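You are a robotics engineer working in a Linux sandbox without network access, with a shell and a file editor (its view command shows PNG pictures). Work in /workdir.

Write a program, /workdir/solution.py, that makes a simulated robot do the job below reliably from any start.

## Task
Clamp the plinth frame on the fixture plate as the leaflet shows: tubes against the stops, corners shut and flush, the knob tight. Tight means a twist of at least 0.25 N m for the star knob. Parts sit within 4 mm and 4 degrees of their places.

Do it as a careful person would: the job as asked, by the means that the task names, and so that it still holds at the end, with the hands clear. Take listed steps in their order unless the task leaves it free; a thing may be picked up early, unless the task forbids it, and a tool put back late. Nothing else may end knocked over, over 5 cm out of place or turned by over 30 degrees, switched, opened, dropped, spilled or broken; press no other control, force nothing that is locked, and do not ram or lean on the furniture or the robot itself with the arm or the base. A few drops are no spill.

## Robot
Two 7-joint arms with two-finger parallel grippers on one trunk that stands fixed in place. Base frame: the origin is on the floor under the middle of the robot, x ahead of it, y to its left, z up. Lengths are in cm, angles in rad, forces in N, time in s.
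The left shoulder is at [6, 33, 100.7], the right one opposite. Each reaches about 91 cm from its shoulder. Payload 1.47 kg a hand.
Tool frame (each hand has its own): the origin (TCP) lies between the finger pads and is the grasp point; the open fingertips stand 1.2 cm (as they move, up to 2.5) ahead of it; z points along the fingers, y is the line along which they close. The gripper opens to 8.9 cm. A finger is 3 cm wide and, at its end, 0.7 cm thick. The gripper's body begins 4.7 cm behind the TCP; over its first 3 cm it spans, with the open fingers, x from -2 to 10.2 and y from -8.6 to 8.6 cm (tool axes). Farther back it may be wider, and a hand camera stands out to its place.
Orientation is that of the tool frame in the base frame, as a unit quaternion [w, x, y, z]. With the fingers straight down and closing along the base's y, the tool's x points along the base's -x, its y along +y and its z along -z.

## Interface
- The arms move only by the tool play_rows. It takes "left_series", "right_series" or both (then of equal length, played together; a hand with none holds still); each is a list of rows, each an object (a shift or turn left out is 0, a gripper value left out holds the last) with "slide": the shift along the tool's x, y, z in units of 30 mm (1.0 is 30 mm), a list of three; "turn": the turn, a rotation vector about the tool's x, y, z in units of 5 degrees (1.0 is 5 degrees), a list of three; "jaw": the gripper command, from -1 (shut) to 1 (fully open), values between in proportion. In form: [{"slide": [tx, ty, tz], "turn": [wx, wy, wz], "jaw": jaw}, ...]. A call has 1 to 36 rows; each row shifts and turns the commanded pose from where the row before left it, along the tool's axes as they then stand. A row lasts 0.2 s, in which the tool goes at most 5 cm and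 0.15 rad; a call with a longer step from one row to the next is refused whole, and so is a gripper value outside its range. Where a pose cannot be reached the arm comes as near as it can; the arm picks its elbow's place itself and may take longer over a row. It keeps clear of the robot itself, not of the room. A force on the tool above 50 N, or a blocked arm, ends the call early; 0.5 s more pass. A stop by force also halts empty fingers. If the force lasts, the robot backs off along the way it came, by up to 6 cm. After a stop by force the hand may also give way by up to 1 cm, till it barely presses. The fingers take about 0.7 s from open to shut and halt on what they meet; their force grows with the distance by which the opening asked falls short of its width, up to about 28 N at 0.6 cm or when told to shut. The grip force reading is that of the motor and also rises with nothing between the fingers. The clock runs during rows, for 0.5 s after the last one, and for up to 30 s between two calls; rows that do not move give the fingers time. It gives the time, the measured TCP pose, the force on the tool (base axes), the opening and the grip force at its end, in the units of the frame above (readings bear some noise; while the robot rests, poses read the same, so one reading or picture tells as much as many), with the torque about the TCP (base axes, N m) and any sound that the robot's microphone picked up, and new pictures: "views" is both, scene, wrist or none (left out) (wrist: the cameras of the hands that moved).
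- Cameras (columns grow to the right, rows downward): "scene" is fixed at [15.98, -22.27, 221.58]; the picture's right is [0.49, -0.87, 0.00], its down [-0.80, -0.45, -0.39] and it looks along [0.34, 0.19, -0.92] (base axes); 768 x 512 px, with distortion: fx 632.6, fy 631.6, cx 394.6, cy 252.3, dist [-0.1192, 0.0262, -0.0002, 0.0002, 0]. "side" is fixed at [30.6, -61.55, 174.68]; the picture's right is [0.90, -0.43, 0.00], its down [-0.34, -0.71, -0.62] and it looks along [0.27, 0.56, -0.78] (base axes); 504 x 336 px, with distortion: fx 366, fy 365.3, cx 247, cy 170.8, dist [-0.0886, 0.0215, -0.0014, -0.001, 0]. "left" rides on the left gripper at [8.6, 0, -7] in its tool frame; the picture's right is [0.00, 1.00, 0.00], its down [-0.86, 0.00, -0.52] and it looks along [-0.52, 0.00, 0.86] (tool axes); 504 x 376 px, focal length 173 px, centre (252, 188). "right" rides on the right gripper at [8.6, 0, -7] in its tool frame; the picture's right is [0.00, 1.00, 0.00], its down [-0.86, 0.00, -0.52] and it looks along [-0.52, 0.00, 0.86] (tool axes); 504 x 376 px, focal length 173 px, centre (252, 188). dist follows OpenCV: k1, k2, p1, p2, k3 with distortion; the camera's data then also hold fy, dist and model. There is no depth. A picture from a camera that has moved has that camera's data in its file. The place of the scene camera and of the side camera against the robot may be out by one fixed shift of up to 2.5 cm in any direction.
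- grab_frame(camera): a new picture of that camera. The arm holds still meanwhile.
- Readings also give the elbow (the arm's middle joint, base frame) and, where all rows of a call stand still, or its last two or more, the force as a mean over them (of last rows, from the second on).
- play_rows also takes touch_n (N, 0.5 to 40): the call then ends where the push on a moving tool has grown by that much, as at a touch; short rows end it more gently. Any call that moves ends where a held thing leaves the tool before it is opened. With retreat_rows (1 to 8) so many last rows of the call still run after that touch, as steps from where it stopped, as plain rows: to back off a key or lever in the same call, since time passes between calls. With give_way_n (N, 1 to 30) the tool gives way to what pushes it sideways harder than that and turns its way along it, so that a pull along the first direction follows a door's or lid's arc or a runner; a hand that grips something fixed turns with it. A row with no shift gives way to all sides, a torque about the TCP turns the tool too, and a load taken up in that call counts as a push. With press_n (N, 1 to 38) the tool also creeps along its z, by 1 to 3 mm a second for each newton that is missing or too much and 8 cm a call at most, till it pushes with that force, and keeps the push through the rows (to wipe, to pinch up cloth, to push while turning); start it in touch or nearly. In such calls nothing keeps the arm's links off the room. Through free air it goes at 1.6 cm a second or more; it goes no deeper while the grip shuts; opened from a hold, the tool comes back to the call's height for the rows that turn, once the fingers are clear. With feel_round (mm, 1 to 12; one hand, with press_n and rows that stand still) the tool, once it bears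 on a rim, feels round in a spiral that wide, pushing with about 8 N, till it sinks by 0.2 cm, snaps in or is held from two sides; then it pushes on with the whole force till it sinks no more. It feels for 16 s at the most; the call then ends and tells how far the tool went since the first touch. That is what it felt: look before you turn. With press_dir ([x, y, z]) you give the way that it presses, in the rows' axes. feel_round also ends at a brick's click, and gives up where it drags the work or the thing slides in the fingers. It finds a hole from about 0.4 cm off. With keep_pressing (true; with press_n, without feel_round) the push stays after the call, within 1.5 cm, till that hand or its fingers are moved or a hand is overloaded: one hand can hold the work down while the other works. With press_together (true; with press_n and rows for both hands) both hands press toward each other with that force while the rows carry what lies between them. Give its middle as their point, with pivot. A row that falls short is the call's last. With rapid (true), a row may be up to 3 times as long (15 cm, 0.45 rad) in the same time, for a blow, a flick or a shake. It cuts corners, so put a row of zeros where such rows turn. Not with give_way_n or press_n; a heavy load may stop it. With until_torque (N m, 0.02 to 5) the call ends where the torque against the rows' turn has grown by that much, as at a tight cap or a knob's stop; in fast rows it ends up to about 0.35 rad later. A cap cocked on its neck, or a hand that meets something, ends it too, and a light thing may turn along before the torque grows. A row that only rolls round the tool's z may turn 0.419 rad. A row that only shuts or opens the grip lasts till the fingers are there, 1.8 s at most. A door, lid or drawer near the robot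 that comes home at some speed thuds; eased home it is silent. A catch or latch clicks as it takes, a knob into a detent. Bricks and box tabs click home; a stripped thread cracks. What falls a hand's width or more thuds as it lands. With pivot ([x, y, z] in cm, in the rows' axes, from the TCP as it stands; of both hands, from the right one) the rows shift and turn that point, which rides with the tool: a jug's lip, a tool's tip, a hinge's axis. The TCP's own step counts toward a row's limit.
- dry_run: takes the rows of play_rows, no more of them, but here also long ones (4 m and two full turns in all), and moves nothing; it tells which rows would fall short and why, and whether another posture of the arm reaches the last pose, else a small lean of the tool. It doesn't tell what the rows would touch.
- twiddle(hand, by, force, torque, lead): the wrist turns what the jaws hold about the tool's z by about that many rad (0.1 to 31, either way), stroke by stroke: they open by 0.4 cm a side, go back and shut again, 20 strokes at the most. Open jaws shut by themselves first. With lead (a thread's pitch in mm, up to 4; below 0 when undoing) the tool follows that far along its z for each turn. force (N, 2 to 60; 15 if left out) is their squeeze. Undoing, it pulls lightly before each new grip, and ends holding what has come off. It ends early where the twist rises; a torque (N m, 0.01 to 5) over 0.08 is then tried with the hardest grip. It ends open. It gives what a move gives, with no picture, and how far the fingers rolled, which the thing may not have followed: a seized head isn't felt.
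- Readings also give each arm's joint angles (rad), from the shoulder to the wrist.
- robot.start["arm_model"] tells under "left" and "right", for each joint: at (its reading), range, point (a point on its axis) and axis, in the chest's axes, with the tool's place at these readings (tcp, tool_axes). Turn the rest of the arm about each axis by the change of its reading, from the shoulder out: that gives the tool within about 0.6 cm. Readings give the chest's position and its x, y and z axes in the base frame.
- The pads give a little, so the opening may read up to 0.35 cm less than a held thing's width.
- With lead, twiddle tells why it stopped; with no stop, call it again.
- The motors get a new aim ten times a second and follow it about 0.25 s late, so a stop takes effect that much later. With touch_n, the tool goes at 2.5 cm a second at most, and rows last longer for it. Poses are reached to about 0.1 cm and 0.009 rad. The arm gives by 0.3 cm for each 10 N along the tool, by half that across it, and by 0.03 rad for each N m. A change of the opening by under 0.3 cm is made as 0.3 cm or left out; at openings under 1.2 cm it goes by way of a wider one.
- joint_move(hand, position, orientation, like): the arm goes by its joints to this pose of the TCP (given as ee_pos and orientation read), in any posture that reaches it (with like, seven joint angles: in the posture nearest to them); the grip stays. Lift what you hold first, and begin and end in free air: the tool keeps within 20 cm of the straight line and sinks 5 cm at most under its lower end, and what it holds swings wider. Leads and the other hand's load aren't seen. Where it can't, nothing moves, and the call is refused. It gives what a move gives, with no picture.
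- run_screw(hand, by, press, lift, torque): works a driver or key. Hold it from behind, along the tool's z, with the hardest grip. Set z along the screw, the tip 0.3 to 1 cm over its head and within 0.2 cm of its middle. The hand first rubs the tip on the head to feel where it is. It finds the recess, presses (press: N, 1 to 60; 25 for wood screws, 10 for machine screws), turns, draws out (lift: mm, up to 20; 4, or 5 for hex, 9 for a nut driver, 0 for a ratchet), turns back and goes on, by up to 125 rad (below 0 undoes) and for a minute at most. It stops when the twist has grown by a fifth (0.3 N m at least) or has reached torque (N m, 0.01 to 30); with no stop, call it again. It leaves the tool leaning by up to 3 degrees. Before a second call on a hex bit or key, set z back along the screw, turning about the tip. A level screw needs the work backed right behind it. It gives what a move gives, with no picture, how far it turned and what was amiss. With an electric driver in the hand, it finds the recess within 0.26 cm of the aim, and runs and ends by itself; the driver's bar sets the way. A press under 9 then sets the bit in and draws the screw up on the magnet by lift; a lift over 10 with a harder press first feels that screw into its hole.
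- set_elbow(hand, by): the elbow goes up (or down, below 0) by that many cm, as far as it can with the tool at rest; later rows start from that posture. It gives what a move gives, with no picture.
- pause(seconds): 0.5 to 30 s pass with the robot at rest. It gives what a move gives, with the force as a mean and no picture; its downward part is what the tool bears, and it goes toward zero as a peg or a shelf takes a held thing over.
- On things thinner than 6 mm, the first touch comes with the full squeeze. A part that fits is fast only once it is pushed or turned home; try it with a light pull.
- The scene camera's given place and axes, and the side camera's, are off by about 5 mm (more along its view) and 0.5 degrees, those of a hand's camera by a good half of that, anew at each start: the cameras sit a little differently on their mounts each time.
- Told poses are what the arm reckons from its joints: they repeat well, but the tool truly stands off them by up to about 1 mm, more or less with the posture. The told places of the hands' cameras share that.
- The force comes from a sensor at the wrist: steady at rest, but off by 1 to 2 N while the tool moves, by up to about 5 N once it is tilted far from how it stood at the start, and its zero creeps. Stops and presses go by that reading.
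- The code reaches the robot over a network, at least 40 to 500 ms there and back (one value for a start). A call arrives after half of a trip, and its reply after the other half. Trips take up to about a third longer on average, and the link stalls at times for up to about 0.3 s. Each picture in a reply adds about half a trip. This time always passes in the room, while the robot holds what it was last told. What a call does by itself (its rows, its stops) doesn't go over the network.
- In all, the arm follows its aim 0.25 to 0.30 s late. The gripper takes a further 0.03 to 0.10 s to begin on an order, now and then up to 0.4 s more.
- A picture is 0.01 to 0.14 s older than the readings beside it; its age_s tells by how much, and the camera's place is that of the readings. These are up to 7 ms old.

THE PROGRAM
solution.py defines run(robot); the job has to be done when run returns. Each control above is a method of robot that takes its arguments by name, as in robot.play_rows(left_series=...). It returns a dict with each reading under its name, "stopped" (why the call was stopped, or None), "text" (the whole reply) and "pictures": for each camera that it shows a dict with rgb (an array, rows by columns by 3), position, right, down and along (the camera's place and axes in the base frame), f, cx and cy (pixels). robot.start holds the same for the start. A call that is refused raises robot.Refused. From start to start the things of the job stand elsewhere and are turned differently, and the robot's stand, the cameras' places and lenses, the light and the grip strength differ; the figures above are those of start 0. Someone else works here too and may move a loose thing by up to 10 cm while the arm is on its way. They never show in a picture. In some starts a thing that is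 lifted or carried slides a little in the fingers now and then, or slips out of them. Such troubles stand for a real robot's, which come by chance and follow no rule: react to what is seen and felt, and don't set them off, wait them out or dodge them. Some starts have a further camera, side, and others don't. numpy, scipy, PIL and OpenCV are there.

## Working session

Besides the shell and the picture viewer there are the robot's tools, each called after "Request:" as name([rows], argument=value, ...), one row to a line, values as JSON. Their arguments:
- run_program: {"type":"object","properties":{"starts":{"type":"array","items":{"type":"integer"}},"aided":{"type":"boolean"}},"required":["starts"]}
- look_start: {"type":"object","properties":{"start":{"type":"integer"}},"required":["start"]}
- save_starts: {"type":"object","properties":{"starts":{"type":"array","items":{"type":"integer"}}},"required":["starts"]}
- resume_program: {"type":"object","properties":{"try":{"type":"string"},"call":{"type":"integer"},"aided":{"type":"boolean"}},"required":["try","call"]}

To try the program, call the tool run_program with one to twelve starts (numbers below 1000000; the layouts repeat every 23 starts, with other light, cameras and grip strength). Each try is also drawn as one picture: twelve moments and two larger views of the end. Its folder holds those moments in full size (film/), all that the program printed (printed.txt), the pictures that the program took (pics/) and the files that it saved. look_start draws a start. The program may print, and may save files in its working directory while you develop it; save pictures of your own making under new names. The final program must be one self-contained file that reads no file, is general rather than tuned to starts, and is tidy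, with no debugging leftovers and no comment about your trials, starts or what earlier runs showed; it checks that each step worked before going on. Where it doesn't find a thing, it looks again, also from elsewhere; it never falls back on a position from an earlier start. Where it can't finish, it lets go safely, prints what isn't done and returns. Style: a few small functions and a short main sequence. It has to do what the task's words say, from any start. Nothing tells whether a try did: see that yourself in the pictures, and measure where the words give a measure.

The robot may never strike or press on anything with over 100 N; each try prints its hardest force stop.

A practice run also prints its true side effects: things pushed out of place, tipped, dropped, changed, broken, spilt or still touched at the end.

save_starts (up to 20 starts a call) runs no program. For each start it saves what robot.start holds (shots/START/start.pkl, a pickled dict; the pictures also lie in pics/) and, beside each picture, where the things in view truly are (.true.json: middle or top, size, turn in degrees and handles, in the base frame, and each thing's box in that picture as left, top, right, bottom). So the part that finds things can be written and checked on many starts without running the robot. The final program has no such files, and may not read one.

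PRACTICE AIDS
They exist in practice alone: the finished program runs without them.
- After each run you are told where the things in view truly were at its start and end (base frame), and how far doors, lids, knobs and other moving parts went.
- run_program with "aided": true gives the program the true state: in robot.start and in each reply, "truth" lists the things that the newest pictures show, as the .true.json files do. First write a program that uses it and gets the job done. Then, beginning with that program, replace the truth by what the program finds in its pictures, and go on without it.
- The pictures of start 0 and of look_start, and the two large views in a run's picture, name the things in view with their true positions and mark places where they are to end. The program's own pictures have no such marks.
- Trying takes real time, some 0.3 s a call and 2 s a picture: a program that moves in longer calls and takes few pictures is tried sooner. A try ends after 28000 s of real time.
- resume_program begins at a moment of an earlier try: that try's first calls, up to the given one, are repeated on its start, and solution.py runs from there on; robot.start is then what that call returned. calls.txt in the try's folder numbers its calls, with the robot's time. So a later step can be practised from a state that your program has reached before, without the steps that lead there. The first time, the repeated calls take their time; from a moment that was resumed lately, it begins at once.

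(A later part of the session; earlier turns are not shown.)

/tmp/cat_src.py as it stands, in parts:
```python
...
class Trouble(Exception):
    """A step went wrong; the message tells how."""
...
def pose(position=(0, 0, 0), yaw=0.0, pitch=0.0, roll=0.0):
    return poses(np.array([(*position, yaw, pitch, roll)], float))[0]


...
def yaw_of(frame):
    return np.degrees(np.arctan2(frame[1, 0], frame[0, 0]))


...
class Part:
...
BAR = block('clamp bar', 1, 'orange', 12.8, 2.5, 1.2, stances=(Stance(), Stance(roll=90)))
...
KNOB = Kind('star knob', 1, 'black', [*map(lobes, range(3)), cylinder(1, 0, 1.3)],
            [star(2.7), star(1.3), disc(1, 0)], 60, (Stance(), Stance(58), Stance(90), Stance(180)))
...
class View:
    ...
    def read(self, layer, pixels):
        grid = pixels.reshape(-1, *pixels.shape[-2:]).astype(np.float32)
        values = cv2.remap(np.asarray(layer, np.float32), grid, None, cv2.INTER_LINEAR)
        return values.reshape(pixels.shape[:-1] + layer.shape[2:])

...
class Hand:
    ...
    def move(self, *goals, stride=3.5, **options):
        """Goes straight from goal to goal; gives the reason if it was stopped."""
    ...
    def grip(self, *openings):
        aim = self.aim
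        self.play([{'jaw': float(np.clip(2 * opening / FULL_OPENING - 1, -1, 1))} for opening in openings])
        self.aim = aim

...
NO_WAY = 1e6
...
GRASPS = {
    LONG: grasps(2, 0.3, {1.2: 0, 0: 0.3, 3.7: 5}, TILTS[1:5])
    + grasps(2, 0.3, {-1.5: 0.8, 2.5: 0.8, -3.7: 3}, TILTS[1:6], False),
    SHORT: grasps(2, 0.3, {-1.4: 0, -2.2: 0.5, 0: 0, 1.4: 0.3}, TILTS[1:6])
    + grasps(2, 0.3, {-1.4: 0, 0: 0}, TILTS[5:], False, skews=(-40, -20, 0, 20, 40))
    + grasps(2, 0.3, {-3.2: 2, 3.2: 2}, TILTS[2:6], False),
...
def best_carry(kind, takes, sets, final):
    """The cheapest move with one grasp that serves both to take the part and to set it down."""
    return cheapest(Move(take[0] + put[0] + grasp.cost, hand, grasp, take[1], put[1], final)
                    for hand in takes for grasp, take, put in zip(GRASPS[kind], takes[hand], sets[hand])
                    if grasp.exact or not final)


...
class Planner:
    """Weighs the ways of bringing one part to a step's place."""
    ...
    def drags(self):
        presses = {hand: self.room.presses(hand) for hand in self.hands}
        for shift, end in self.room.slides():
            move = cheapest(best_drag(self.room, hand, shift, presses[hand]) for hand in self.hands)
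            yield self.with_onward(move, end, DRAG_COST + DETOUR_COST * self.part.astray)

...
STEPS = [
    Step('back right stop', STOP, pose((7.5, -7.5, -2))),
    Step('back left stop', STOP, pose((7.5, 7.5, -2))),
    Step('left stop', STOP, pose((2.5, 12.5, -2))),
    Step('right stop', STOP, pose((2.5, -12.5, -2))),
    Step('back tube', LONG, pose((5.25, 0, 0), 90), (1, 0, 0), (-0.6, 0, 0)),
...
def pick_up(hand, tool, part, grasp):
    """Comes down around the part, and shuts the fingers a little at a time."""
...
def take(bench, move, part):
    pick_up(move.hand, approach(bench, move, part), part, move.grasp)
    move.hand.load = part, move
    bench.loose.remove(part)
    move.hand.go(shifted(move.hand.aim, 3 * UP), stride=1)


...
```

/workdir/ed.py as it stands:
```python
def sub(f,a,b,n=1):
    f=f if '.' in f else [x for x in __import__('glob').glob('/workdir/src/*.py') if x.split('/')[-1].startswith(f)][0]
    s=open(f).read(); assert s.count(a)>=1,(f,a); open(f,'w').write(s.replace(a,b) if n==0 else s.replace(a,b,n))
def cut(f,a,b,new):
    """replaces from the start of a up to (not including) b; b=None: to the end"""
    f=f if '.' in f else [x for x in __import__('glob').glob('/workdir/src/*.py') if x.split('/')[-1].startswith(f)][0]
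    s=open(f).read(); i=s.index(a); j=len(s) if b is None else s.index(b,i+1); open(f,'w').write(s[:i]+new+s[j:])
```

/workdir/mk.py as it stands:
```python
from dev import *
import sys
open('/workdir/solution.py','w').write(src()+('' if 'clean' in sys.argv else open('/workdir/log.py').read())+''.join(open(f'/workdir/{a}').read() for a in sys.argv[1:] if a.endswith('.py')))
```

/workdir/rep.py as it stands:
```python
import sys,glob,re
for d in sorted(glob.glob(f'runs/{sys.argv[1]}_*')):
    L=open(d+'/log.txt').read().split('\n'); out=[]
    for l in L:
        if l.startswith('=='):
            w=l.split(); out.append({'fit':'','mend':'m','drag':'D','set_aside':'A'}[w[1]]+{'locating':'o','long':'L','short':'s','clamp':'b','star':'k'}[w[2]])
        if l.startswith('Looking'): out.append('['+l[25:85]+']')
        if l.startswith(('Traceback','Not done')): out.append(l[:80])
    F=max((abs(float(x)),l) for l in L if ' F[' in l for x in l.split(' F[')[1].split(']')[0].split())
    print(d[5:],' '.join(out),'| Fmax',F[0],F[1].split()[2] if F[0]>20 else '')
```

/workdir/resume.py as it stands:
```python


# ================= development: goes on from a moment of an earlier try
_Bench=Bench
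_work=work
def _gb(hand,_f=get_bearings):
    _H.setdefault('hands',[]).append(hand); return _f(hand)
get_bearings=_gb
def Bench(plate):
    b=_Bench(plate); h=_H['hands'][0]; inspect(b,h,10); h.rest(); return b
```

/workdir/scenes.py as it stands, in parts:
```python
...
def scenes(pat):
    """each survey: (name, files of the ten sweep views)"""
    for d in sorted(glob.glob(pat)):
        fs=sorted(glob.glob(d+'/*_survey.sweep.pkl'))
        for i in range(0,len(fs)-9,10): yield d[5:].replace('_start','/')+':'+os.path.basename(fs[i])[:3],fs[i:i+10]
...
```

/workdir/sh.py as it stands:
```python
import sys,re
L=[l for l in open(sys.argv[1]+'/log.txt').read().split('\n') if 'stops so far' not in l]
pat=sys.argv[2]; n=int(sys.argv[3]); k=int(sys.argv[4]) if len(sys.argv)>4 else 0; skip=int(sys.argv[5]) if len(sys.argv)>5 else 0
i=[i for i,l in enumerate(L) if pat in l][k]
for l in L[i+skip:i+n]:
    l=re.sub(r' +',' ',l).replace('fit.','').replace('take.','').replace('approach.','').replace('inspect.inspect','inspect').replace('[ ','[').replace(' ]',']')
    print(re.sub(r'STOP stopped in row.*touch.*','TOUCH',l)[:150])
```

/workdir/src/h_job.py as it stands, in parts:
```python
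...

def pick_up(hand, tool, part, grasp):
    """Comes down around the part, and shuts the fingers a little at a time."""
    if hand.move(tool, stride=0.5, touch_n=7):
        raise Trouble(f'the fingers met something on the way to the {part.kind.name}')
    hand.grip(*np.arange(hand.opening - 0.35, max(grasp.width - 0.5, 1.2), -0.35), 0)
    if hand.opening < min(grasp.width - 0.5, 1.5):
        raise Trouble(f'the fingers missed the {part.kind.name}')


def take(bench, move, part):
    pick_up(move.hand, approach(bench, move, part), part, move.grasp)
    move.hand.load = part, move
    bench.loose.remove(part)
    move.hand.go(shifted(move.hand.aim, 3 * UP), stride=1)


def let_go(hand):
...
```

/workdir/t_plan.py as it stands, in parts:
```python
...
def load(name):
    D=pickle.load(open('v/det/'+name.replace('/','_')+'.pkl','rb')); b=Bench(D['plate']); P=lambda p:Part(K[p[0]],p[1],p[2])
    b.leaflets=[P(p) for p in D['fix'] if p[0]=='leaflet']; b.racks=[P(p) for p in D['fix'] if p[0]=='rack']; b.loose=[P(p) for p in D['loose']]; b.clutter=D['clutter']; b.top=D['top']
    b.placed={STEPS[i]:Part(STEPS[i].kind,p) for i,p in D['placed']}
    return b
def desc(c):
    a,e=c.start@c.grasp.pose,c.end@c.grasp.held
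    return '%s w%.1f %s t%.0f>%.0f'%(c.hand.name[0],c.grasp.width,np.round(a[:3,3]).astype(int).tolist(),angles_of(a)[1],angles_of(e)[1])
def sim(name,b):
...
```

```bash
cd /workdir; python3 rep.py 027 | sed 's/hand stopped short (the held thing left the tool)./slip/g; s/\[locating stop cannot be reached.\] //2g' | cut -c1-260; grep "^STOCK" runs/027_start101/log.txt | sed 's/leaflet.*rack/rack/; s/| long tube.*star knob/knob/; s/  */ /g' | cut -c1-330 | head -4;  python3 sh.py runs/027_start101 "== " 16 3 | grep -v STOCK; cat crop.py; python3 -c "
from sets import *
print([n for n,_ in scenes('runs/027_start101')])"
```

```text
027_start100 o o o o L mL s ms As s ms L Db b [clamp bar is no longer where it was.] b k | Fmax 11.8 
027_start101 o o o o [right slip] [locating stop cannot be reached.] Not done: right stop, back tube, left tube, right tube, front tube, clamp bar, s | Fmax 2.5 
027_start102 o o o Ao o L mL s ms As s ms ms L mL b k | Fmax 6.7 
027_start103 o o o Ao o L mL s ms s ms L b k | Fmax 7.5 
027_start104 o o o o L s ms ms Ds s ms L b k | Fmax 6.5 
027_start105 o o Ao o Ao Ao o [locating stop is no longer where it was.] o L s ms s ms ms L b k | Fmax 13.3 
027_start106 o o o Ao o L s ms s ms L Ab [fingers missed the clamp bar.] [right slip] Ab [right slip] Ab [right slip] mL b k | Fmax 9.8 
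027_start107 o o o o L mL s ms s ms L mL b k | Fmax 10.6 
STOCK rack [ 70.7 -25. 74. ] 0.64 knob [ 53.7 -24.9 74. ] 0.83 | locating stop [ 68.6 -28.4 74.4] 0.81 | locating stop [ 73.1 -12.2 74. ] 0.80 | locating stop [ 67.3 -22.9 74.4] 0.80 | locating stop [ 90.2 -19.8 74. ] 0.79
STOCK rack [ 70.6 -25. 74. ] 0.73 knob [ 53.8 -24.8 74. ] 0.82 | locating stop [ 93.7 -19.3 75.2] 0.77
STOCK rack [ 70.7 -24.9 74. ] 0.75 knob [ 53.7 -24.8 74. ] 0.82 | locating stop [ 94.3 -18.9 75.2] 0.77
STOCK rack [ 70.6 -25. 74. ] 0.73 knob [ 53.7 -24.8 74. ] 0.83 | locating stop [ 93.8 -19.3 75.2] 0.78
== fit locating stop right stop cost 5.5 right at [88.7 -21.1 79.3] [42. 45. -0.] w2.5
 [219] r grip [50.84 5.8 90.59] [-0.3 30.9 0.2] F[0.3 -0.1 0.1] w3.67
 [224] r travel [87.11 -22.55 85.34] [42.2 44.9 0.3] F[0.2 0. 0.] w3.67
 SEEN sight locating stop score 0.96 moved 0.04 err [-0.2 -0.48 0.] 0.0 tilt 0
 [226] r go [88.73 -21.11 82.39] [42.2 44.8 0.4] F[0.3 0. 0.4] w3.67
 SEEN sight locating stop score 0.97 moved 0.12 err [-0.09 -0.44 0.] 0.0 tilt 0
 [228] r pick_up [88.67 -21.08 79.25] [42.2 44.8 0.4] F[0.2 0. 0.3] w3.67
 [230] r pick_up.grip [88.67 -21.09 79.26] [42.2 44.8 0.4] F[0. -0.2 0.3] w2.47
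 [232] r go [88.7 -21.15 82.25] [42. 44.7 0.5] F[0. -0.2 -1.4] w2.47
 [233] r travel [84.55 -21.04 89.04] [42.3 44.9 0.1] F[-0.2 0. 0.] w0.0 STOP the held thing left the tool
Looking again, since the right hand stopped short (the held thing left the tool).
 [258] l survey.inspect.travel [40.86 22.64 93.5] [-24.8 20.1 -0.1] F[0.1 0.4 0.1] w8.88
 [259] l survey.inspect.grip [40.86 22.64 93.5] [-24.8 20.1 -0.1] F[0.1 0.4 0.1] w8.88
 LOWSCORE locating stop 0.00
 LOWSCORE locating stop 0.00
 ERRS 0.10/0.86 0.13/0.87 0.13/0.89
from scenes import *
import sys
loadsrc(globals(),'a','b')
def crops(fs,c,r=6,n=5,size=200):
    V=[loadview(f,globals())[0] for f in fs]; c=np.array(c,float)
    V=sorted([v for v in V if v.sample(v.clear,c[None,None])[0,0]>0.5],key=lambda v:np.linalg.norm(v.place-c))[:n]; ims=[]
    for v in V:
        p=v.pixel(c); s=r*v.focal/((c-v.place)@v.axes)[2]
        M=np.array([[size/2/s,0,size/2-p[0]*size/2/s],[0,size/2/s,size/2-p[1]*size/2/s]])
        ims.append(cv2.warpAffine(v.rgb,M,(size,size),flags=cv2.INTER_CUBIC).clip(0,255).astype(np.uint8)[...,::-1])
    while len(ims)<n: ims.append(np.zeros((size,size,3),np.uint8))
    return np.hstack(ims)
if __name__=='__main__':
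    S=dict(scenes('runs/0[1-9]*_*'))
    cv2.imwrite('v/c.png',np.vstack([crops(S[a.split('@')[0]],eval(a.split('@')[1])) for a in sys.argv[1:]]))
['027/101:026', '027/101:038', '027/101:050', '027/101:062', '027/101:074', '027/101:086', '027/101:098', '027/101:110', '027/101:122', '027/101:134', '027/101:146', '027/101:158', '027/101:170']
```

```bash
cd /workdir; python3 crop.py 027/101:026@93.7,-20,75 027/101:038@93.7,-20,75; cat t_det.py | head -40; python3 - <<'E'
import pickle,glob
for f in sorted(glob.glob('/workdir/runs/027_start101/03*.pkl'))[:4]:
    d=pickle.load(open(f,'rb')); print([(t['centre'],t['yaw'],t['tilt']) for t in d['truth'] if t['name']=='locating stop' and t['centre'][0]>80])
E
```

```text
from sets import *
import sys
loadsrc(globals(),*'abcde'); exec(open('src/h_job.py').read().split('NEARLY_THERE')[0])
ALL=[]; _l=likeliest
def likeliest(parts,count,least):
    parts=list(parts); ALL.extend(parts); return _l(parts,count,least)
def scene(name):
    r=load(name,globals())
    if r is None: return
    views,T,plate=r; b=Bench(plate); b.placed,T=placed_of(T,plate,globals()); t0=time.time(); ALL.clear()
    if not T and not b.placed: return
    if name[0] not in 'LI':
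        F=pickle.load(open('v/det/L%d.pkl'%(int(name.split('/')[1].split(':')[0])%23),'rb')); f='v/det/I'+name.split(':')[0].replace('/','_')+'.pkl'
        if os.path.exists(f): F=pickle.load(open(f,'rb'))
        b.others=F['clutter']; b.leaflets=[Part(LEAFLET,p[1]) for p in F['fix'] if p[0]=='leaflet']
    b.take_stock(views); L=lambda P:[(p.kind.name,p.pose,p.score,p.middle) for p in P]
    pickle.dump(dict(T=T,fix=L(b.leaflets+b.racks),loose=L(b.loose),all=L(ALL),placed=[(STEPS.index(s),p.pose) for s,p in b.placed.items()],clutter=b.clutter,top=b.top,plate=plate,t=time.time()-t0),open('v/det/'+name.replace('/','_')+'.pkl','wb'))
for n in sys.argv[1:]: scene(n)
[([96.3, -18.4, 75.3], 98.0, 90)]
[([96.3, -18.4, 75.3], 98.0, 90)]
[([96.3, -18.4, 75.3], 98.0, 90)]
[([96.3, -18.4, 75.3], 98.0, 90)]
```

View /workdir/v/c.png

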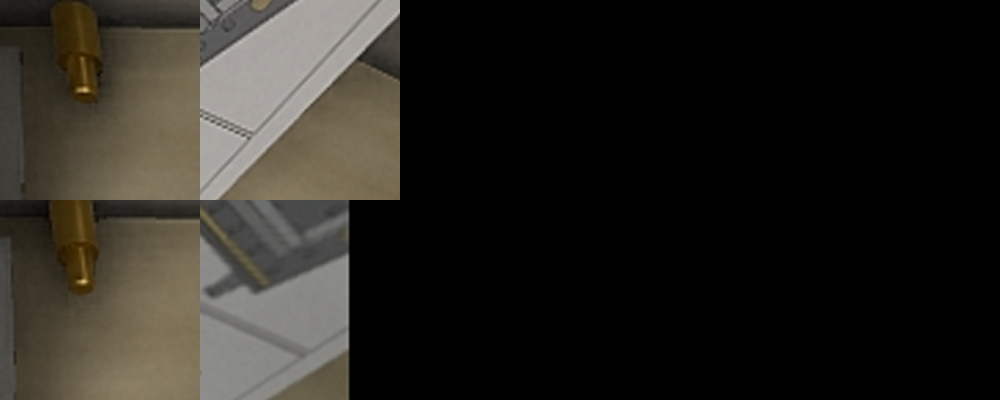

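```bash
cd /workdir; export OMP_NUM_THREADS=1 OPENBLAS_NUM_THREADS=1; grep -h -A9 "^== set_aside clamp\|^== fit clamp" runs/027_start106/log.txt | grep "^==\|pick_up.grip\|Looking\|STOP" | sed 's/  */ /g' | cut -c1-150; echo; grep -h -A9 "^== set_aside" runs/02[2-7]_*/log.txt | grep "^== set_aside [sl]\|Looking" | sed 's/  */ /g' | cut -c14-100 | awk '{printf "%s;", $0} END {print ""}' | fold -w 4000
cat > x_bar.py <<'E'
exec(open('t_plan.py').read().split("if __name__")[0])
b=load('L14'); bar=[p for p in b.loose if p.kind is BAR][0]; b.loose=[p for p in b.loose if p.kind in (BAR,KNOB)]; b.placed={s:Part(s.kind,s.place) for s in STEPS[:8]}
GRASPS[BAR][:]=[g for g in GRASPS[BAR] if np.allclose(g.pose,g.held)]
P=Planner(b,hands,bar,STEPS[8]); print(bar.pose[:3,3],yaw_of(bar.pose))
print('direct',best_carry(BAR,P.takes,P.sets,True).cost,'take',best_carry(BAR,P.takes,P.takes,False).cost)
for m in P.drags(): print(round(m.cost,1), m.cost<NO_WAY and (desc(m),(m.end-m.start)[:2,3]))
sim('L14',b)
E
python3 x_bar.py
```

```text
== set_aside clamp bar cost 9.1 right at [ 83.9 -26.5 77.2] [53. 30. -0.] w6.5
 [625] r set_aside.take.pick_up.grip [ 84.23 -26.27 78.03] [53.7 30.7 -0.4] F[-0.4 2. 9.1] w0.0
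Looking again, since the fingers missed the clamp bar.
 [626] r survey.rest.travel [ 84.02 -26.45 83.92] [53.3 30. 0.1] F[ 0.4 0.6 -0.2] w0.0 STOP the held thing left the tool
== set_aside clamp bar cost 9.4 right at [ 84.2 -27. 77.2] [61. 40. -0.] w4.2
 [716] r set_aside.take.pick_up.grip [ 84.56 -27.1 77.87] [61.4 40.1 -0.5] F[-1.3 -0.6 7. ] w2.58
 [717] r set_aside.take.go [ 84.38 -27.08 79.24] [60.7 39.7 0.2] F[ 0.1 0.2 -0.1] w0.0 STOP the held thing left the tool
Looking again, since the right hand stopped short (the held thing left the tool).
== set_aside clamp bar cost 7.6 right at [ 84.2 -26.5 77.2] [49. 30. -0.] w4.2
 [812] r set_aside.take.pick_up.grip [ 84.45 -26.5 77.76] [49.1 30.4 -0.1] F[ 0.9 -0.5 5.8] w2.58
 [813] r set_aside.take.go [ 84.3 -26.56 80.19] [49.1 29.9 -0. ] F[0.2 0.2 0.4] w0.0 STOP the held thing left the tool
Looking again, since the right hand stopped short (the held thing left the tool).
== fit clamp bar clamp bar cost 3.7 right at [ 83.5 -25.9 77.2] [51. 30. -0.] w2.5
 [929] r fit.take.pick_up.grip [ 83.7 -25.82 77.19] [51.2 30.3 -0.1] F[-0.4 0.2 0.4] w2.51

locating stop cost 10.0 right at [ 81.9 -23.6 77.2] [ 2. 20. -0.] w2.5;short tube cost 3.6 left at [74.8 37.8 76.8] [-22. -0. -0.] w2.0;star knob cost 2.0 right at [ 61.3 -12.7 77.3] [12. -0. -0.] w3.7;locating stop cost 8.9 right at [ 76.5 -34.3 77.1] [ 1. 10. 0.] w5.0;short tube cost 3.7 left at [77.8 40.4 77.1] [-4. 10. -0.] w2.0;locating stop cost 10.1 right at [73.8 -8.4 77. ] [-26. 20. -0.] w5.0;long tube cost 4.8 left at [74.2 36.5 76.8] [-0. -0. -0.] w2.0;locating stop cost 11.1 right at [ 77.1 -34.5 77.7] [-3. 12. -0.] w5.0;locating stop cost 20.6 right at [ 87.4 -21.9 77.1] [37. 50. -0.] w5.3;locating stop cost 7.8 left at [46.8 5.7 76.8] [-10. -0. -0.] w2.5;short tube cost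 7.5 left at [76.5 32.8 77.3] [15. 30. -0.] w5.1;short tube cost 6.5 left at [83.6 38.4 77.3] [-36. 30. -0.] w3.2;short tube cost 5.8 left at [84.3 38.2 77.3] [-40. 30. -0.] w2.0;star knob cost 5.5 right at [ 53.6 -25.4 77.5] [-109. -18. 0.] w4.2;star knob cost 5.1 left at [43.9 5.6 77.5] [-133. -18. 0.] w4.2;star knob cost 27.7 right at [34.6 10.3 76.9] [53. 50. -0.] w4.2;star knob cost 28.1 right at [52. -2.8 81.1] [ 7. 40. -0.] w4.2;, since the fingers missed the star knob.;star knob cost 28.1 left at [52. -2.6 81.1] [-2. 40. -0.] w4.2;, since the fingers missed the star knob.;locating stop cost 9.9 right at [ 80.9 -27.2 77.2] [11. 30. -0.] w2.5;, since the fingers missed the clamp bar.;, since the right hand did not get there: stopped in row 3 (right hand): the held thing;short tube cost 4.8 left at [64.8 39.4 76.8] [ 3. -0. -0.] w2.0;locating stop cost 13.4 right at [ 61.6 -31.6 79.5] [11. 50. 0.] w2.5;locating stop cost 10.6 right at [ 60.3 -15.5 76.5] [-60. -0. 0.] w6.4;locating stop cost 11.1 right at [ 60.3 -13.3 77. ] [25. 10. -0.] w3.2;short tube cost 6.2 left at [73.3 38.2 77.3] [30. 30. -0.] w3.2;short tube cost 6.6 left at [83.6 38.3 77.3] [-37. 30. -0.] w3.2;locating stop cost 8.9 right at [ 76.4 -34.4 77.1] [ 1. 10. 0.] w5.0;short tube cost 5.5 left at [79.1 40.5 77.2] [-4. 20. -0.] w2.0;locating stop cost 10.1 right at [73.8 -8.3 77. ] [-27. 20. -0.] w5.0;locating stop cost 9.6 right at [ 77. -34.5 77.7] [-1. 12. -0.] w5.0;locating stop cost 20.6 right at [ 87.4 -21.9 77.1] [37. 50. -0.] w5.3;locating stop cost 7.8 left at [46.8 5.8 76.8] [-11. -0. -0.] w2.5;locating stop cost 10.6 right at [ 80.9 -27.3 77.2] [14. 30. -0.] w2.5;, since the fingers missed the clamp bar.;, since the right hand stopped short (the held thing left the tool).;, since the right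 hand stopped short (the held thing left the tool).;
[ 84.67 -25.35  74.  ] 98.50879236854851
direct 1000000.0551906055 take 2000000.0
1000004.9 False
1000005.5 False
1000000.0 False
1000004.9 False
1000004.9 False
1000004.9 False
1000004.9 False
1000004.9 False
1000004.9 False
1000004.9 False
1000004.9 False
1000004.9 False
1000004.9 False
1000005.5 False
L14 0s NO WAY clamp bar [ 84.7 -25.4  74.6] up1.0
```

```bash
cd /workdir; python3 - <<'E'
import glob,re,numpy as np
R=[]
for d in sorted(glob.glob('runs/02[2-7]_*')):
    L=open(d+'/log.txt').read().split('\n'); hd=''
    for i,l in enumerate(L):
        if l.startswith('=='): hd=l
        if 'pick_up.grip' in l and 'pick_up' in L[i-1]:
            z=[float(re.search(r'pick_up\S* \[([^\]]*)\]',x).group(1).split()[2]) for x in (L[i-1],l)]
            R.append((round(z[1]-z[0],2),d[5:],' '.join(hd.split()[1:4]),l.split(' F')[1],any('Looking' in x for x in L[i:i+4])))
R.sort(reverse=True); print(len(R)); 
for r in R[:14]+R[-2:]: print(r)
E
awk '$2>600 && $2<622' runs/027_start106/calls.txt | tr '\n' ';'; grep -B6 "^== set_aside clamp" runs/027_start106/log.txt | grep "^  \[" | head -2 | cut -c1-120
```

```text
488
(0.92, '025_start14', 'set_aside clamp bar', '[ 1.1 -1.   8.8] w0.0', True)
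(0.85, '027_start106', 'set_aside clamp bar', '[-0.4  2.   9.1] w0.0', True)
(0.68, '027_start106', 'set_aside clamp bar', '[ 0.9 -0.5  5.8] w2.58', True)
(0.68, '025_start14', 'set_aside clamp bar', '[-0.6 -0.3  5.9] w2.62', True)
(0.65, '027_start106', 'set_aside clamp bar', '[-1.3 -0.6  7. ] w2.58', True)
(0.14, '027_start105', 'set_aside locating stop', '[-1.8 -3.4  0.8] w2.64', False)
(0.12, '024_start13', 'set_aside locating stop', '[-1.7 -1.6  1.6] w2.65', False)
(0.12, '022_start2', 'fit locating stop', '[ 0.1  1.  -0.2] w2.48', False)
(0.11, '027_start102', 'fit short tube', '[-0.4  0.4  0. ] w2.01', False)
(0.1, '027_start105', 'fit long tube', '[-0.8  0.3  1.2] w2.01', False)
(0.1, '027_start103', 'mend long tube', '[ 0.5 -0.3  0.6] w2.0', False)
(0.1, '024_start8', 'set_aside short tube', '[0.3 1.1 2.2] w2.01', False)
(0.1, '024_start12', 'mend long tube', '[-0.4 -0.3 -0.1] w2.0', False)
(0.09, '027_start103', 'fit clamp bar', '[-0.3 -0.1  0.6] w2.48', False)
(-0.07, '024_start6', 'fit locating stop', '[-0.3  0.   0.2] w2.48', False)
(-0.08, '024_start8', 'set_aside short tube', '[ 0.1  0.8 -0.3] w2.01', False)
254 600.4 s play_rows;255 606.2 s play_rows;256 606.4 s grab_frame;257 612.3 s play_rows;258 613.4 s play_rows;259 618.5 s play_rows;260 618.8 s grab_frame;261 620.0 s play_rows;262 620.2 s grab_frame;  [596] l fit.let_go.grip [56.43  5.46 81.06] [-90.5 -10.1   0. ] F[0.1 0.  0.4] w3.23
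  [597] l fit.let_go.go [56.44  5.47 85.99] [-90.4 -10.1   0. ] F[0.3 0.1 0.1] w3.23
```

```bash
cd /workdir; python3 - <<'E'
from ed import *
cut('h_job',"def pick_up(","def take(",'''def pick_up(hand, tool, part, grasp):
    """Comes down around the part and shuts the fingers a little at a time, anew if they ride up on it."""
    for _ in range(5):
        if hand.move(tool, stride=0.5, touch_n=7):
            raise Trouble(f'the fingers met something on the way to the {part.kind.name}')
        hand.grip(*np.arange(hand.opening - 0.35, max(grasp.width - 0.5, 1.2), -0.35), 0)
        rode_up = hand.pose[2, 3] > tool[2, 3] + 0.35
        if not rode_up and hand.opening > min(grasp.width - 0.5, 1.5):
            return
        hand.grip(grasp.opening)
        if not rode_up:
            break
    raise Trouble(f'the fingers missed the {part.kind.name}')


''')
E
python3 mk.py resume.py
```

```text
(no output)
```

Request:
resume_program(try="runs/027_start106", call=256, aided=true)

```text
start 106: the program ran to its end; ended at 1121 s after 148 calls; force stops 0; side effects: none; picture: runs/028_start106/film.png
truly, at the start (base frame, cm): locating stop middle [72.6, -13.4, 76.5], turned -24.0 degrees; locating stop middle [74.8, -20.7, 76.9], turned -90.0 degrees; locating stop middle [66.5, -31.7, 76.5], turned 135.0 degrees; locating stop middle [81.1, -27.3, 75.2], turned 102.0 degrees; long tube middle [56.4, 24.5, 75.0], turned -171.0 degrees; short tube middle [44.2, 36.5, 75.0], turned 50.0 degrees; short tube middle [68.0, 35.9, 75.0], turned 12.0 degrees; long tube middle [71.5, 30.8, 75.0], turned -2.0 degrees; clamp bar middle [84.7, -25.5, 74.6], turned -172.0 degrees; star knob middle [60.4, -21.1, 75.3], turned -162.0 degrees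; push cap middle [55.5, 47.5, 74.8], turned -90.0 degrees
truly, at the end (base frame, cm): locating stop middle [69.0, -1.5, 78.5], turned -9.0 degrees; locating stop middle [64.0, 18.5, 78.5], turned -53.0 degrees; locating stop middle [69.0, 13.5, 78.5], turned 164.0 degrees; locating stop middle [64.0, -6.5, 78.5], turned 132.0 degrees; long tube middle [56.5, 6.1, 79.0], turned 90.0 degrees; short tube middle [61.6, -4.3, 79.0], turned 0.0 degrees; short tube middle [61.6, 16.3, 79.0], turned 0.0 degrees; long tube middle [66.8, 5.9, 79.0], turned -90.0 degrees; clamp bar middle [61.4, 5.9, 80.6], turned 90.0 degrees; star knob middle [61.5, 6.0, 82.5], turned -176.0 degrees; ball handle middle [61.5, 47.0, 76.5], turned -90.0 degrees; push cap middle [55.5, 47.5, 74.8], turned -90.0 degrees; angle stop middle [68.5, 46.0, 76.5], turned -90.0 degrees; bending lever middle [60.7, 53.5, 76.2], turned 0.0 degrees; tall stop middle [73.5, 46.0, 77.3], turned -90.0 degrees; short stop rack middle [71.0, 46.0, 75.0], turned -90.0 degrees
The frame is clamped.
```

```bash
cd /workdir; python3 rep.py 028; python3 sh.py runs/028_start106 "== set_aside" 22 0 | grep -v "STOCK\|SEEN"; python3 mk.py
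```

```text
028_start106 mL Ab b k | Fmax 9.4 
== set_aside clamp bar cost 9.1 right at [83.9 -26.5 77.2] [54. 30. -0.] w6.5
 [749] r set_aside.grip [55.9 -41.91 96.83] [-0.1 -0. 0.2] F[0.1 0.3 0.6] w7.68
 [754] r set_aside.travel [83.07 -27.7 83.85] [53.5 30.2 -0.] F[0.3 0.5 0.7] w7.68
 [755] r set_aside.go [83.99 -26.48 80.37] [53.4 30.2 0.1] F[0.6 0.3 -0.3] w7.68
 [758] r set_aside.pick_up [83.98 -26.61 77.17] [53.4 30.2 0.1] F[-0.1 0.1 0.1] w7.68
 [761] r set_aside.pick_up.grip [84.11 -26.41 78.03] [53.7 30.4 -0.3] F[-1. 0.7 8.3] w0.0
 [763] r set_aside.pick_up.grip [84.09 -26.46 77.95] [53.7 30.3 -0.3] F[0.2 0.2 -0.3] w7.75
 [764] r set_aside.pick_up [84.02 -26.51 77.29] [53.7 30. -0.1] F[0.6 0.1 0.5] w7.75
 [766] r set_aside.pick_up.grip [84.2 -26.37 78.03] [53.6 30.5 0.] F[-0.6 1.2 7.8] w0.0
 [768] r set_aside.pick_up.grip [84.17 -26.37 78.] [53.6 30.5 0.] F[0.5 0.1 0.1] w7.71
 [769] r set_aside.pick_up [84.02 -26.56 77.25] [53.5 30.1 0.2] F[0.3 0.3 0.2] w7.71
 [771] r set_aside.pick_up.grip [84.19 -26.44 78.05] [53.9 30.5 -0.4] F[-0.6 0.4 7.8] w0.0
 [773] r set_aside.pick_up.grip [84.18 -26.48 78.01] [53.8 30.5 -0.3] F[0.1 0.1 0.] w7.71
 [774] r set_aside.pick_up [84.03 -26.59 77.22] [53.8 30. -0.2] F[0.2 0.2 0.3] w7.71
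 [776] r set_aside.pick_up.grip [84.09 -26.59 77.47] [53.6 30.3 0.1] F[-1.8 -1.2 3.8] w2.51
 [777] r set_aside.go [83.98 -26.57 80.13] [53.4 30.1 0.4] F[0.4 0.2 -2.8] w2.47
 [782] r set_aside.set_down.travel [44.27 -17.85 80.28] [0.1 30.1 0.2] F[0.4 0.4 -2.1] w2.47
 [787] r set_aside.set_down.touch [44.18 -17.92 77.5] [-0.2 30. 0.4] F[0.3 0.2 -2.6] w2.47 STOP touch
 [788] r set_aside.set_down.let_go.grip [44.19 -17.93 77.51] [-0.2 30. 0.4] F[0.2 0.2 0.5] w3.69
 [790] r set_aside.set_down.let_go.go [44.13 -17.88 82.47] [-0.2 30. 0.4] F[-0.1 0.1 0.3] w3.69
```

Request:
run_program(starts=[108,109,110,111,112,113,114,115], aided=true)

```text
start 108: the program ran to its end; ended at 912 s after 334 calls; force stops 0; side effects: none; picture: runs/029_start108/film.png
truly, at the start (base frame, cm): locating stop middle [69.0, -21.0, 76.9], turned -97.0 degrees; locating stop middle [73.0, -12.2, 76.5], turned -23.0 degrees; locating stop middle [70.1, -32.9, 76.5], turned 29.0 degrees; locating stop middle [73.8, -27.3, 76.9], turned -97.0 degrees; long tube middle [58.1, 23.5, 75.0], turned -9.0 degrees; short tube middle [55.6, 40.8, 75.0], turned 65.0 degrees; short tube middle [68.0, 39.5, 75.0], turned 3.0 degrees; long tube middle [73.1, 33.2, 75.0], turned 0.0 degrees; clamp bar middle [63.0, -11.6, 74.6], turned 90.0 degrees; star knob middle [54.7, -23.6, 75.3], turned 71.0 degrees
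truly, at the end (base frame, cm): locating stop middle [69.0, -1.5, 78.5], turned -78.0 degrees; locating stop middle [64.0, -6.5, 78.5], turned -63.0 degrees; locating stop middle [69.0, 13.5, 78.5], turned 60.0 degrees; locating stop middle [64.0, 18.5, 78.5], turned -67.0 degrees; long tube middle [56.5, 6.0, 79.0], turned -90.0 degrees; short tube middle [61.6, -4.3, 79.0], turned 0.0 degrees; short tube middle [61.6, 16.3, 79.0], turned 0.0 degrees; long tube middle [66.8, 6.0, 79.0], turned -90.0 degrees; clamp bar middle [61.5, 6.0, 80.6], turned 90.0 degrees; star knob middle [61.5, 6.0, 82.5], turned 65.0 degrees; ball handle middle [61.5, 47.0, 76.5], turned -90.0 degrees; push cap middle [55.5, 47.5, 74.8], turned -90.0 degrees; angle stop middle [68.5, 46.0, 76.5], turned -90.0 degrees; bending lever middle [60.7, 53.5, 76.2], turned 0.0 degrees; tall stop middle [73.5, 46.0, 77.3], turned -90.0 degrees; short stop rack middle [71.0, 46.0, 75.0], turned -90.0 degrees
The frame is clamped.

start 109: the program ran to its end; ended at 1106 s after 379 calls; force stops 0; side effects: none; picture: runs/029_start109/film.png
truly, at the start (base frame, cm): locating stop middle [67.0, -17.9, 76.9], turned -88.0 degrees; locating stop middle [82.6, -21.6, 76.5], turned -32.0 degrees; locating stop middle [67.2, -23.5, 76.9], turned -88.0 degrees; locating stop middle [61.2, -30.3, 76.5], turned 111.0 degrees; long tube middle [62.1, 22.1, 75.0], turned 3.0 degrees; short tube middle [58.1, 41.3, 75.0], turned -2.0 degrees; short tube middle [86.5, 40.4, 75.0], turned -62.0 degrees; long tube middle [55.9, 31.0, 75.0], turned 15.0 degrees; clamp bar middle [46.7, -0.3, 74.6], turned -64.0 degrees; star knob middle [45.2, -8.6, 75.3], turned -28.0 degrees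; square stop rack middle [69.9, -20.6, 75.2], turned -88.0 degrees
truly, at the end (base frame, cm): locating stop middle [69.0, 13.5, 78.5], turned -79.0 degrees; locating stop middle [64.0, -6.5, 78.5], turned -26.0 degrees; locating stop middle [69.0, -1.5, 78.5], turned -69.0 degrees; locating stop middle [64.0, 18.5, 78.5], turned 146.0 degrees; long tube middle [56.5, 6.0, 79.0], turned -90.0 degrees; short tube middle [61.6, 16.3, 79.0], turned 0.0 degrees; short tube middle [61.6, -4.3, 79.0], turned 0.0 degrees; long tube middle [66.8, 5.9, 79.0], turned -90.0 degrees; clamp bar middle [61.6, 6.0, 80.6], turned -90.0 degrees; star knob middle [61.5, 6.0, 82.5], turned -55.0 degrees; ball handle middle [61.5, 47.0, 76.5], turned -90.0 degrees; push cap middle [55.5, 47.5, 74.8], turned -90.0 degrees; angle stop middle [68.5, 46.0, 76.5], turned -90.0 degrees; bending lever middle [60.7, 53.5, 76.2], turned 0.0 degrees; tall stop middle [73.5, 46.0, 77.3], turned -90.0 degrees; short stop rack middle [71.0, 46.0, 75.0], turned -90.0 degrees
The frame is clamped.

start 110: the program ran to its end; ended at 789 s after 283 calls; force stops 0; side effects: none; picture: runs/029_start110/film.png
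truly, at the start (base frame, cm): locating stop middle [64.7, -18.0, 76.5], turned -85.0 degrees; locating stop middle [84.5, -16.8, 76.5], turned 64.0 degrees; locating stop middle [67.7, -30.7, 76.9], turned -102.0 degrees; locating stop middle [87.2, -25.8, 76.5], turned -29.0 degrees; long tube middle [57.6, 26.4, 75.0], turned -9.0 degrees; short tube middle [47.3, 41.6, 75.0], turned -99.0 degrees; short tube middle [80.0, 36.6, 75.0], turned 176.0 degrees; long tube middle [65.6, 32.0, 75.0], turned 0.0 degrees; clamp bar middle [45.0, -19.1, 74.6], turned 159.0 degrees; star knob middle [65.7, -11.6, 75.3], turned -155.0 degrees; push cap middle [55.5, 47.5, 74.8], turned -90.0 degrees; bending lever middle [60.7, 53.5, 76.2], turned 0.0 degrees; ball handle middle [61.5, 47.0, 76.5], turned -90.0 degrees; spacer ring middle [55.0, 85.5, 74.4], turned -90.0 degrees; angle stop middle [68.5, 46.0, 76.5], turned -90.0 degrees
truly, at the end (base frame, cm): locating stop middle [69.0, 13.5, 78.5], turned -63.0 degrees; locating stop middle [64.0, -6.5, 78.5], turned 42.0 degrees; locating stop middle [69.0, -1.5, 78.5], turned -75.0 degrees; locating stop middle [64.0, 18.5, 78.5], turned 8.0 degrees; long tube middle [56.5, 6.0, 79.0], turned -90.0 degrees; short tube middle [61.6, 16.3, 79.0], turned 180.0 degrees; short tube middle [61.6, -4.3, 79.0], turned 180.0 degrees; long tube middle [66.8, 6.0, 79.0], turned -90.0 degrees; clamp bar middle [61.6, 6.1, 80.6], turned -90.0 degrees; star knob middle [61.5, 6.0, 82.5], turned 132.0 degrees; ball handle middle [61.5, 47.0, 76.5], turned -90.0 degrees; push cap middle [55.5, 47.5, 74.8], turned -90.0 degrees; angle stop middle [68.5, 46.0, 76.5], turned -90.0 degrees; bending lever middle [60.7, 53.5, 76.2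], turned 0.0 degrees; tall stop middle [73.5, 46.0, 77.3], turned -90.0 degrees; short stop rack middle [71.0, 46.0, 75.0], turned -90.0 degrees
The frame is clamped.

start 111: the program ran to its end; ended at 907 s after 296 calls; force stops 0; side effects: none; picture: runs/029_start111/film.png
truly, at the start (base frame, cm): locating stop middle [58.2, -25.5, 76.9], turned -92.0 degrees; locating stop middle [74.4, -9.1, 76.5], turned 170.0 degrees; locating stop middle [78.2, -26.8, 76.5], turned 58.0 degrees; locating stop middle [63.5, -31.3, 76.9], turned -92.0 degrees; long tube middle [57.9, 27.2, 75.0], turned -177.0 degrees; short tube middle [61.0, 39.6, 75.0], turned -178.0 degrees; short tube middle [76.7, 39.4, 75.0], turned 16.0 degrees; long tube middle [54.5, 32.7, 75.0], turned 6.0 degrees; clamp bar middle [55.8, -14.2, 74.6], turned -79.0 degrees; star knob middle [40.9, -18.4, 75.3], turned -124.0 degrees; square stop rack middle [60.9, -28.4, 75.2], turned -92.0 degrees
truly, at the end (base frame, cm): locating stop middle [69.0, 13.5, 78.5], turned -60.0 degrees; locating stop middle [64.0, -6.5, 78.5], turned -153.0 degrees; locating stop middle [64.0, 18.5, 78.5], turned 97.0 degrees; locating stop middle [69.0, -1.5, 78.5], turned -67.0 degrees; long tube middle [56.5, 6.0, 79.0], turned 90.0 degrees; short tube middle [61.6, 16.3, 79.0], turned 180.0 degrees; short tube middle [61.6, -4.3, 79.0], turned 0.0 degrees; long tube middle [66.8, 6.0, 79.0], turned -90.0 degrees; clamp bar middle [61.6, 6.0, 80.6], turned -90.0 degrees; star knob middle [61.5, 6.0, 82.5], turned -115.0 degrees; ball handle middle [61.5, 47.0, 76.5], turned -90.0 degrees; angle stop middle [68.5, 46.0, 76.5], turned -90.0 degrees; bending lever middle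 [60.7, 53.5, 76.2], turned 0.0 degrees; tall stop middle [73.5, 46.0, 77.3], turned -90.0 degrees; square stop rack middle [60.9, -28.4, 75.2], turned -93.0 degrees; short stop rack middle [71.0, 46.0, 75.0], turned -90.0 degrees
The frame is clamped.

start 112: the program ran to its end; ended at 905 s after 348 calls; force stops 0; side effects: none; picture: runs/029_start112/film.png
truly, at the start (base frame, cm): locating stop middle [63.8, -18.3, 76.9], turned -79.0 degrees; locating stop middle [70.1, -11.3, 76.5], turned 50.0 degrees; locating stop middle [73.4, -31.5, 76.5], turned -26.0 degrees; locating stop middle [79.8, -19.5, 76.5], turned 15.0 degrees; long tube middle [53.4, 25.6, 75.0], turned -179.0 degrees; short tube middle [50.6, 40.5, 75.0], turned 31.0 degrees; short tube middle [75.8, 39.1, 75.0], turned -170.0 degrees; long tube middle [63.1, 31.2, 75.0], turned -4.0 degrees; clamp bar middle [51.3, -11.7, 74.6], turned 78.0 degrees; star knob middle [54.9, -24.4, 75.3], turned -136.0 degrees; square stop rack middle [67.1, -20.5, 75.2], turned -79.0 degrees
truly, at the end (base frame, cm): locating stop middle [69.0, 13.5, 78.5], turned -55.0 degrees; locating stop middle [64.0, -6.5, 78.5], turned -9.0 degrees; locating stop middle [69.0, -1.5, 78.5], turned 6.0 degrees; locating stop middle [64.0, 18.5, 78.5], turned 49.0 degrees; long tube middle [56.4, 6.0, 79.0], turned 90.0 degrees; short tube middle [61.6, 16.3, 79.0], turned 0.0 degrees; short tube middle [61.6, -4.3, 79.0], turned 180.0 degrees; long tube middle [66.8, 5.9, 79.0], turned -90.0 degrees; clamp bar middle [61.5, 6.0, 80.6], turned 90.0 degrees; star knob middle [61.5, 6.0, 82.5], turned -116.0 degrees; ball handle middle [61.5, 47.0, 76.5], turned -90.0 degrees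; push cap middle [55.5, 47.5, 74.8], turned -90.0 degrees; bending lever middle [60.7, 53.5, 76.2], turned 0.0 degrees; tall stop middle [73.5, 46.0, 77.3], turned -90.0 degrees; short stop rack middle [71.0, 46.0, 75.0], turned -90.0 degrees; square stop rack middle [67.1, -20.4, 75.2], turned -80.0 degrees
Looking again, since the clamp bar is no longer where it was.
The frame is clamped.

start 113: the program ran to its end; ended at 1116 s after 389 calls; force stops 0; side effects: none; picture: runs/029_start113/film.png
truly, at the start (base frame, cm): locating stop middle [68.3, -15.4, 76.5], turned -85.0 degrees; locating stop middle [64.0, -10.7, 76.5], turned -58.0 degrees; locating stop middle [60.7, -31.1, 76.9], turned -85.0 degrees; locating stop middle [81.3, -24.9, 76.5], turned -63.0 degrees; long tube middle [55.9, 26.6, 75.0], turned -3.0 degrees; short tube middle [51.1, 35.1, 75.0], turned 0.0 degrees; short tube middle [69.0, 38.4, 75.0], turned 3.0 degrees; long tube middle [75.0, 33.0, 75.0], turned 3.0 degrees; clamp bar middle [40.1, -6.6, 74.6], turned 5.0 degrees; star knob middle [57.1, -10.7, 75.3], turned -146.0 degrees
truly, at the end (base frame, cm): locating stop middle [69.0, -1.5, 78.5], turned -74.0 degrees; locating stop middle [64.0, -6.5, 78.5], turned -124.0 degrees; locating stop middle [64.0, 18.5, 78.5], turned -51.0 degrees; locating stop middle [69.0, 13.5, 78.5], turned -36.0 degrees; long tube middle [56.5, 5.9, 79.0], turned -90.0 degrees; short tube middle [61.6, -4.3, 79.0], turned 0.0 degrees; short tube middle [61.6, 16.2, 79.0], turned 0.0 degrees; long tube middle [66.8, 5.9, 79.0], turned -90.0 degrees; clamp bar middle [61.5, 6.0, 80.6], turned 90.0 degrees; star knob middle [61.5, 6.0, 82.5], turned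 -118.0 degrees; ball handle middle [61.5, 47.0, 76.5], turned -90.0 degrees; push cap middle [55.5, 47.5, 74.8], turned -90.0 degrees; angle stop middle [68.5, 46.0, 76.5], turned -90.0 degrees; bending lever middle [60.7, 53.5, 76.2], turned 0.0 degrees; tall stop middle [73.5, 46.0, 77.3], turned -90.0 degrees; square stop rack middle [63.3, -28.1, 75.2], turned -85.0 degrees
Looking again, since the left hand stopped short (the held thing left the tool).
The frame is clamped.

start 114: the program ran to its end; ended at 1527 s after 598 calls; force stops 1, the hardest at 50 N; side effects: none; picture: runs/029_start114/film.png
truly, at the start (base frame, cm): locating stop middle [66.6, -19.9, 76.9], turned -97.0 degrees; locating stop middle [89.0, -20.0, 76.5], turned 17.0 degrees; locating stop middle [64.5, -32.4, 76.5], turned 23.0 degrees; locating stop middle [77.7, -16.9, 76.5], turned 82.0 degrees; long tube middle [54.7, 26.4, 75.0], turned -4.0 degrees; short tube middle [69.9, 38.9, 75.0], turned -20.0 degrees; short tube middle [91.6, 35.6, 75.0], turned 76.0 degrees; long tube middle [64.8, 31.5, 75.0], turned 1.0 degrees; clamp bar middle [62.8, -11.8, 74.6], turned -86.0 degrees; star knob middle [42.3, -18.3, 75.3], turned -75.0 degrees; square stop rack middle [69.0, -23.1, 75.2], turned -97.0 degrees; push cap middle [55.5, 47.5, 74.8], turned -90.0 degrees; ball handle middle [61.5, 47.0, 76.5], turned -90.0 degrees
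truly, at the end (base frame, cm): locating stop middle [69.0, -1.5, 78.5], turned -81.0 degrees; locating stop middle [64.0, -6.5, 78.5], turned 169.0 degrees; locating stop middle [69.0, 13.5, 78.5], turned 57.0 degrees; locating stop middle [64.0, 18.5, 78.5], turned 76.0 degrees; long tube middle [56.5, 6.0, 79.0], turned -90.0 degrees; short tube middle [61.6, 16.3, 79.0], turned 0.0 degrees; short tube middle [61.6, -4.3, 79.0], turned 0.0 degrees; long tube middle [66.8, 6.0, 79.0], turned -90.0 degrees; clamp bar middle [61.6, 6.1, 80.6], turned -90.0 degrees; star knob middle [61.5, 6.0, 82.5], turned -60.0 degrees; ball handle middle [61.5, 47.0, 76.5], turned -90.0 degrees; push cap middle [55.5, 47.5, 74.8], turned -90.0 degrees; angle stop middle [68.5, 46.0, 76.5], turned -90.0 degrees; bending lever middle [60.7, 53.5, 76.2], turned 0.0 degrees; tall stop middle [73.5, 46.0, 77.3], turned -90.0 degrees; short stop rack middle [71.0, 46.0, 75.0], turned -90.0 degrees
Looking again, since the right hand stopped short (the held thing left the tool).
Looking again, since the locating stop cannot be reached.
Looking again, since the right stop did not go home.
Looking again, since the left hand stopped short (the held thing left the tool).
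The frame is clamped.

start 115: the program ran to its end; ended at 988 s after 302 calls; force stops 0; side effects: none; picture: runs/029_start115/film.png
truly, at the start (base frame, cm): locating stop middle [61.4, -11.2, 76.5], turned 46.0 degrees; locating stop middle [72.0, -22.8, 76.9], turned -95.0 degrees; locating stop middle [65.9, -27.9, 76.9], turned -95.0 degrees; locating stop middle [84.1, -29.3, 76.5], turned 5.0 degrees; long tube middle [56.8, 27.3, 75.0], turned 5.0 degrees; short tube middle [57.0, 40.8, 75.0], turned -171.0 degrees; short tube middle [83.6, 33.7, 75.0], turned -162.0 degrees; long tube middle [59.7, 35.3, 75.0], turned -5.0 degrees; clamp bar middle [63.1, -34.0, 74.6], turned 88.0 degrees; star knob middle [54.1, -14.8, 75.3], turned 35.0 degrees; square stop rack middle [69.0, -25.3, 75.2], turned -95.0 degrees; push cap middle [55.5, 47.5, 74.8], turned -90.0 degrees; ball handle middle [61.5, 47.0, 76.5], turned -90.0 degrees
truly, at the end (base frame, cm): locating stop middle [64.0, 18.5, 78.5], turned 123.0 degrees; locating stop middle [69.0, -1.5, 78.5], turned -71.0 degrees; locating stop middle [69.0, 13.5, 78.5], turned -71.0 degrees; locating stop middle [64.0, -6.5, 78.5], turned 33.0 degrees; long tube middle [56.4, 5.9, 79.0], turned -90.0 degrees; short tube middle [61.6, 16.3, 79.0], turned 180.0 degrees; short tube middle [61.6, -4.3, 79.0], turned -179.0 degrees; long tube middle [66.8, 6.0, 79.0], turned -90.0 degrees; clamp bar middle [61.5, 6.0, 80.6], turned 90.0 degrees; star knob middle [61.5, 6.0, 82.5], turned 3.0 degrees; ball handle middle [61.5, 47.0, 76.5], turned -90.0 degrees; push cap middle [55.5, 47.5, 74.8], turned -90.0 degrees; angle stop middle [68.5, 46.0, 76.5], turned -90.0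 degrees; bending lever middle [60.7, 53.5, 76.2], turned 0.0 degrees; tall stop middle [73.5, 46.0, 77.3], turned -90.0 degrees; short stop rack middle [71.0, 46.0, 75.0], turned -90.0 degrees
The frame is clamped.
```

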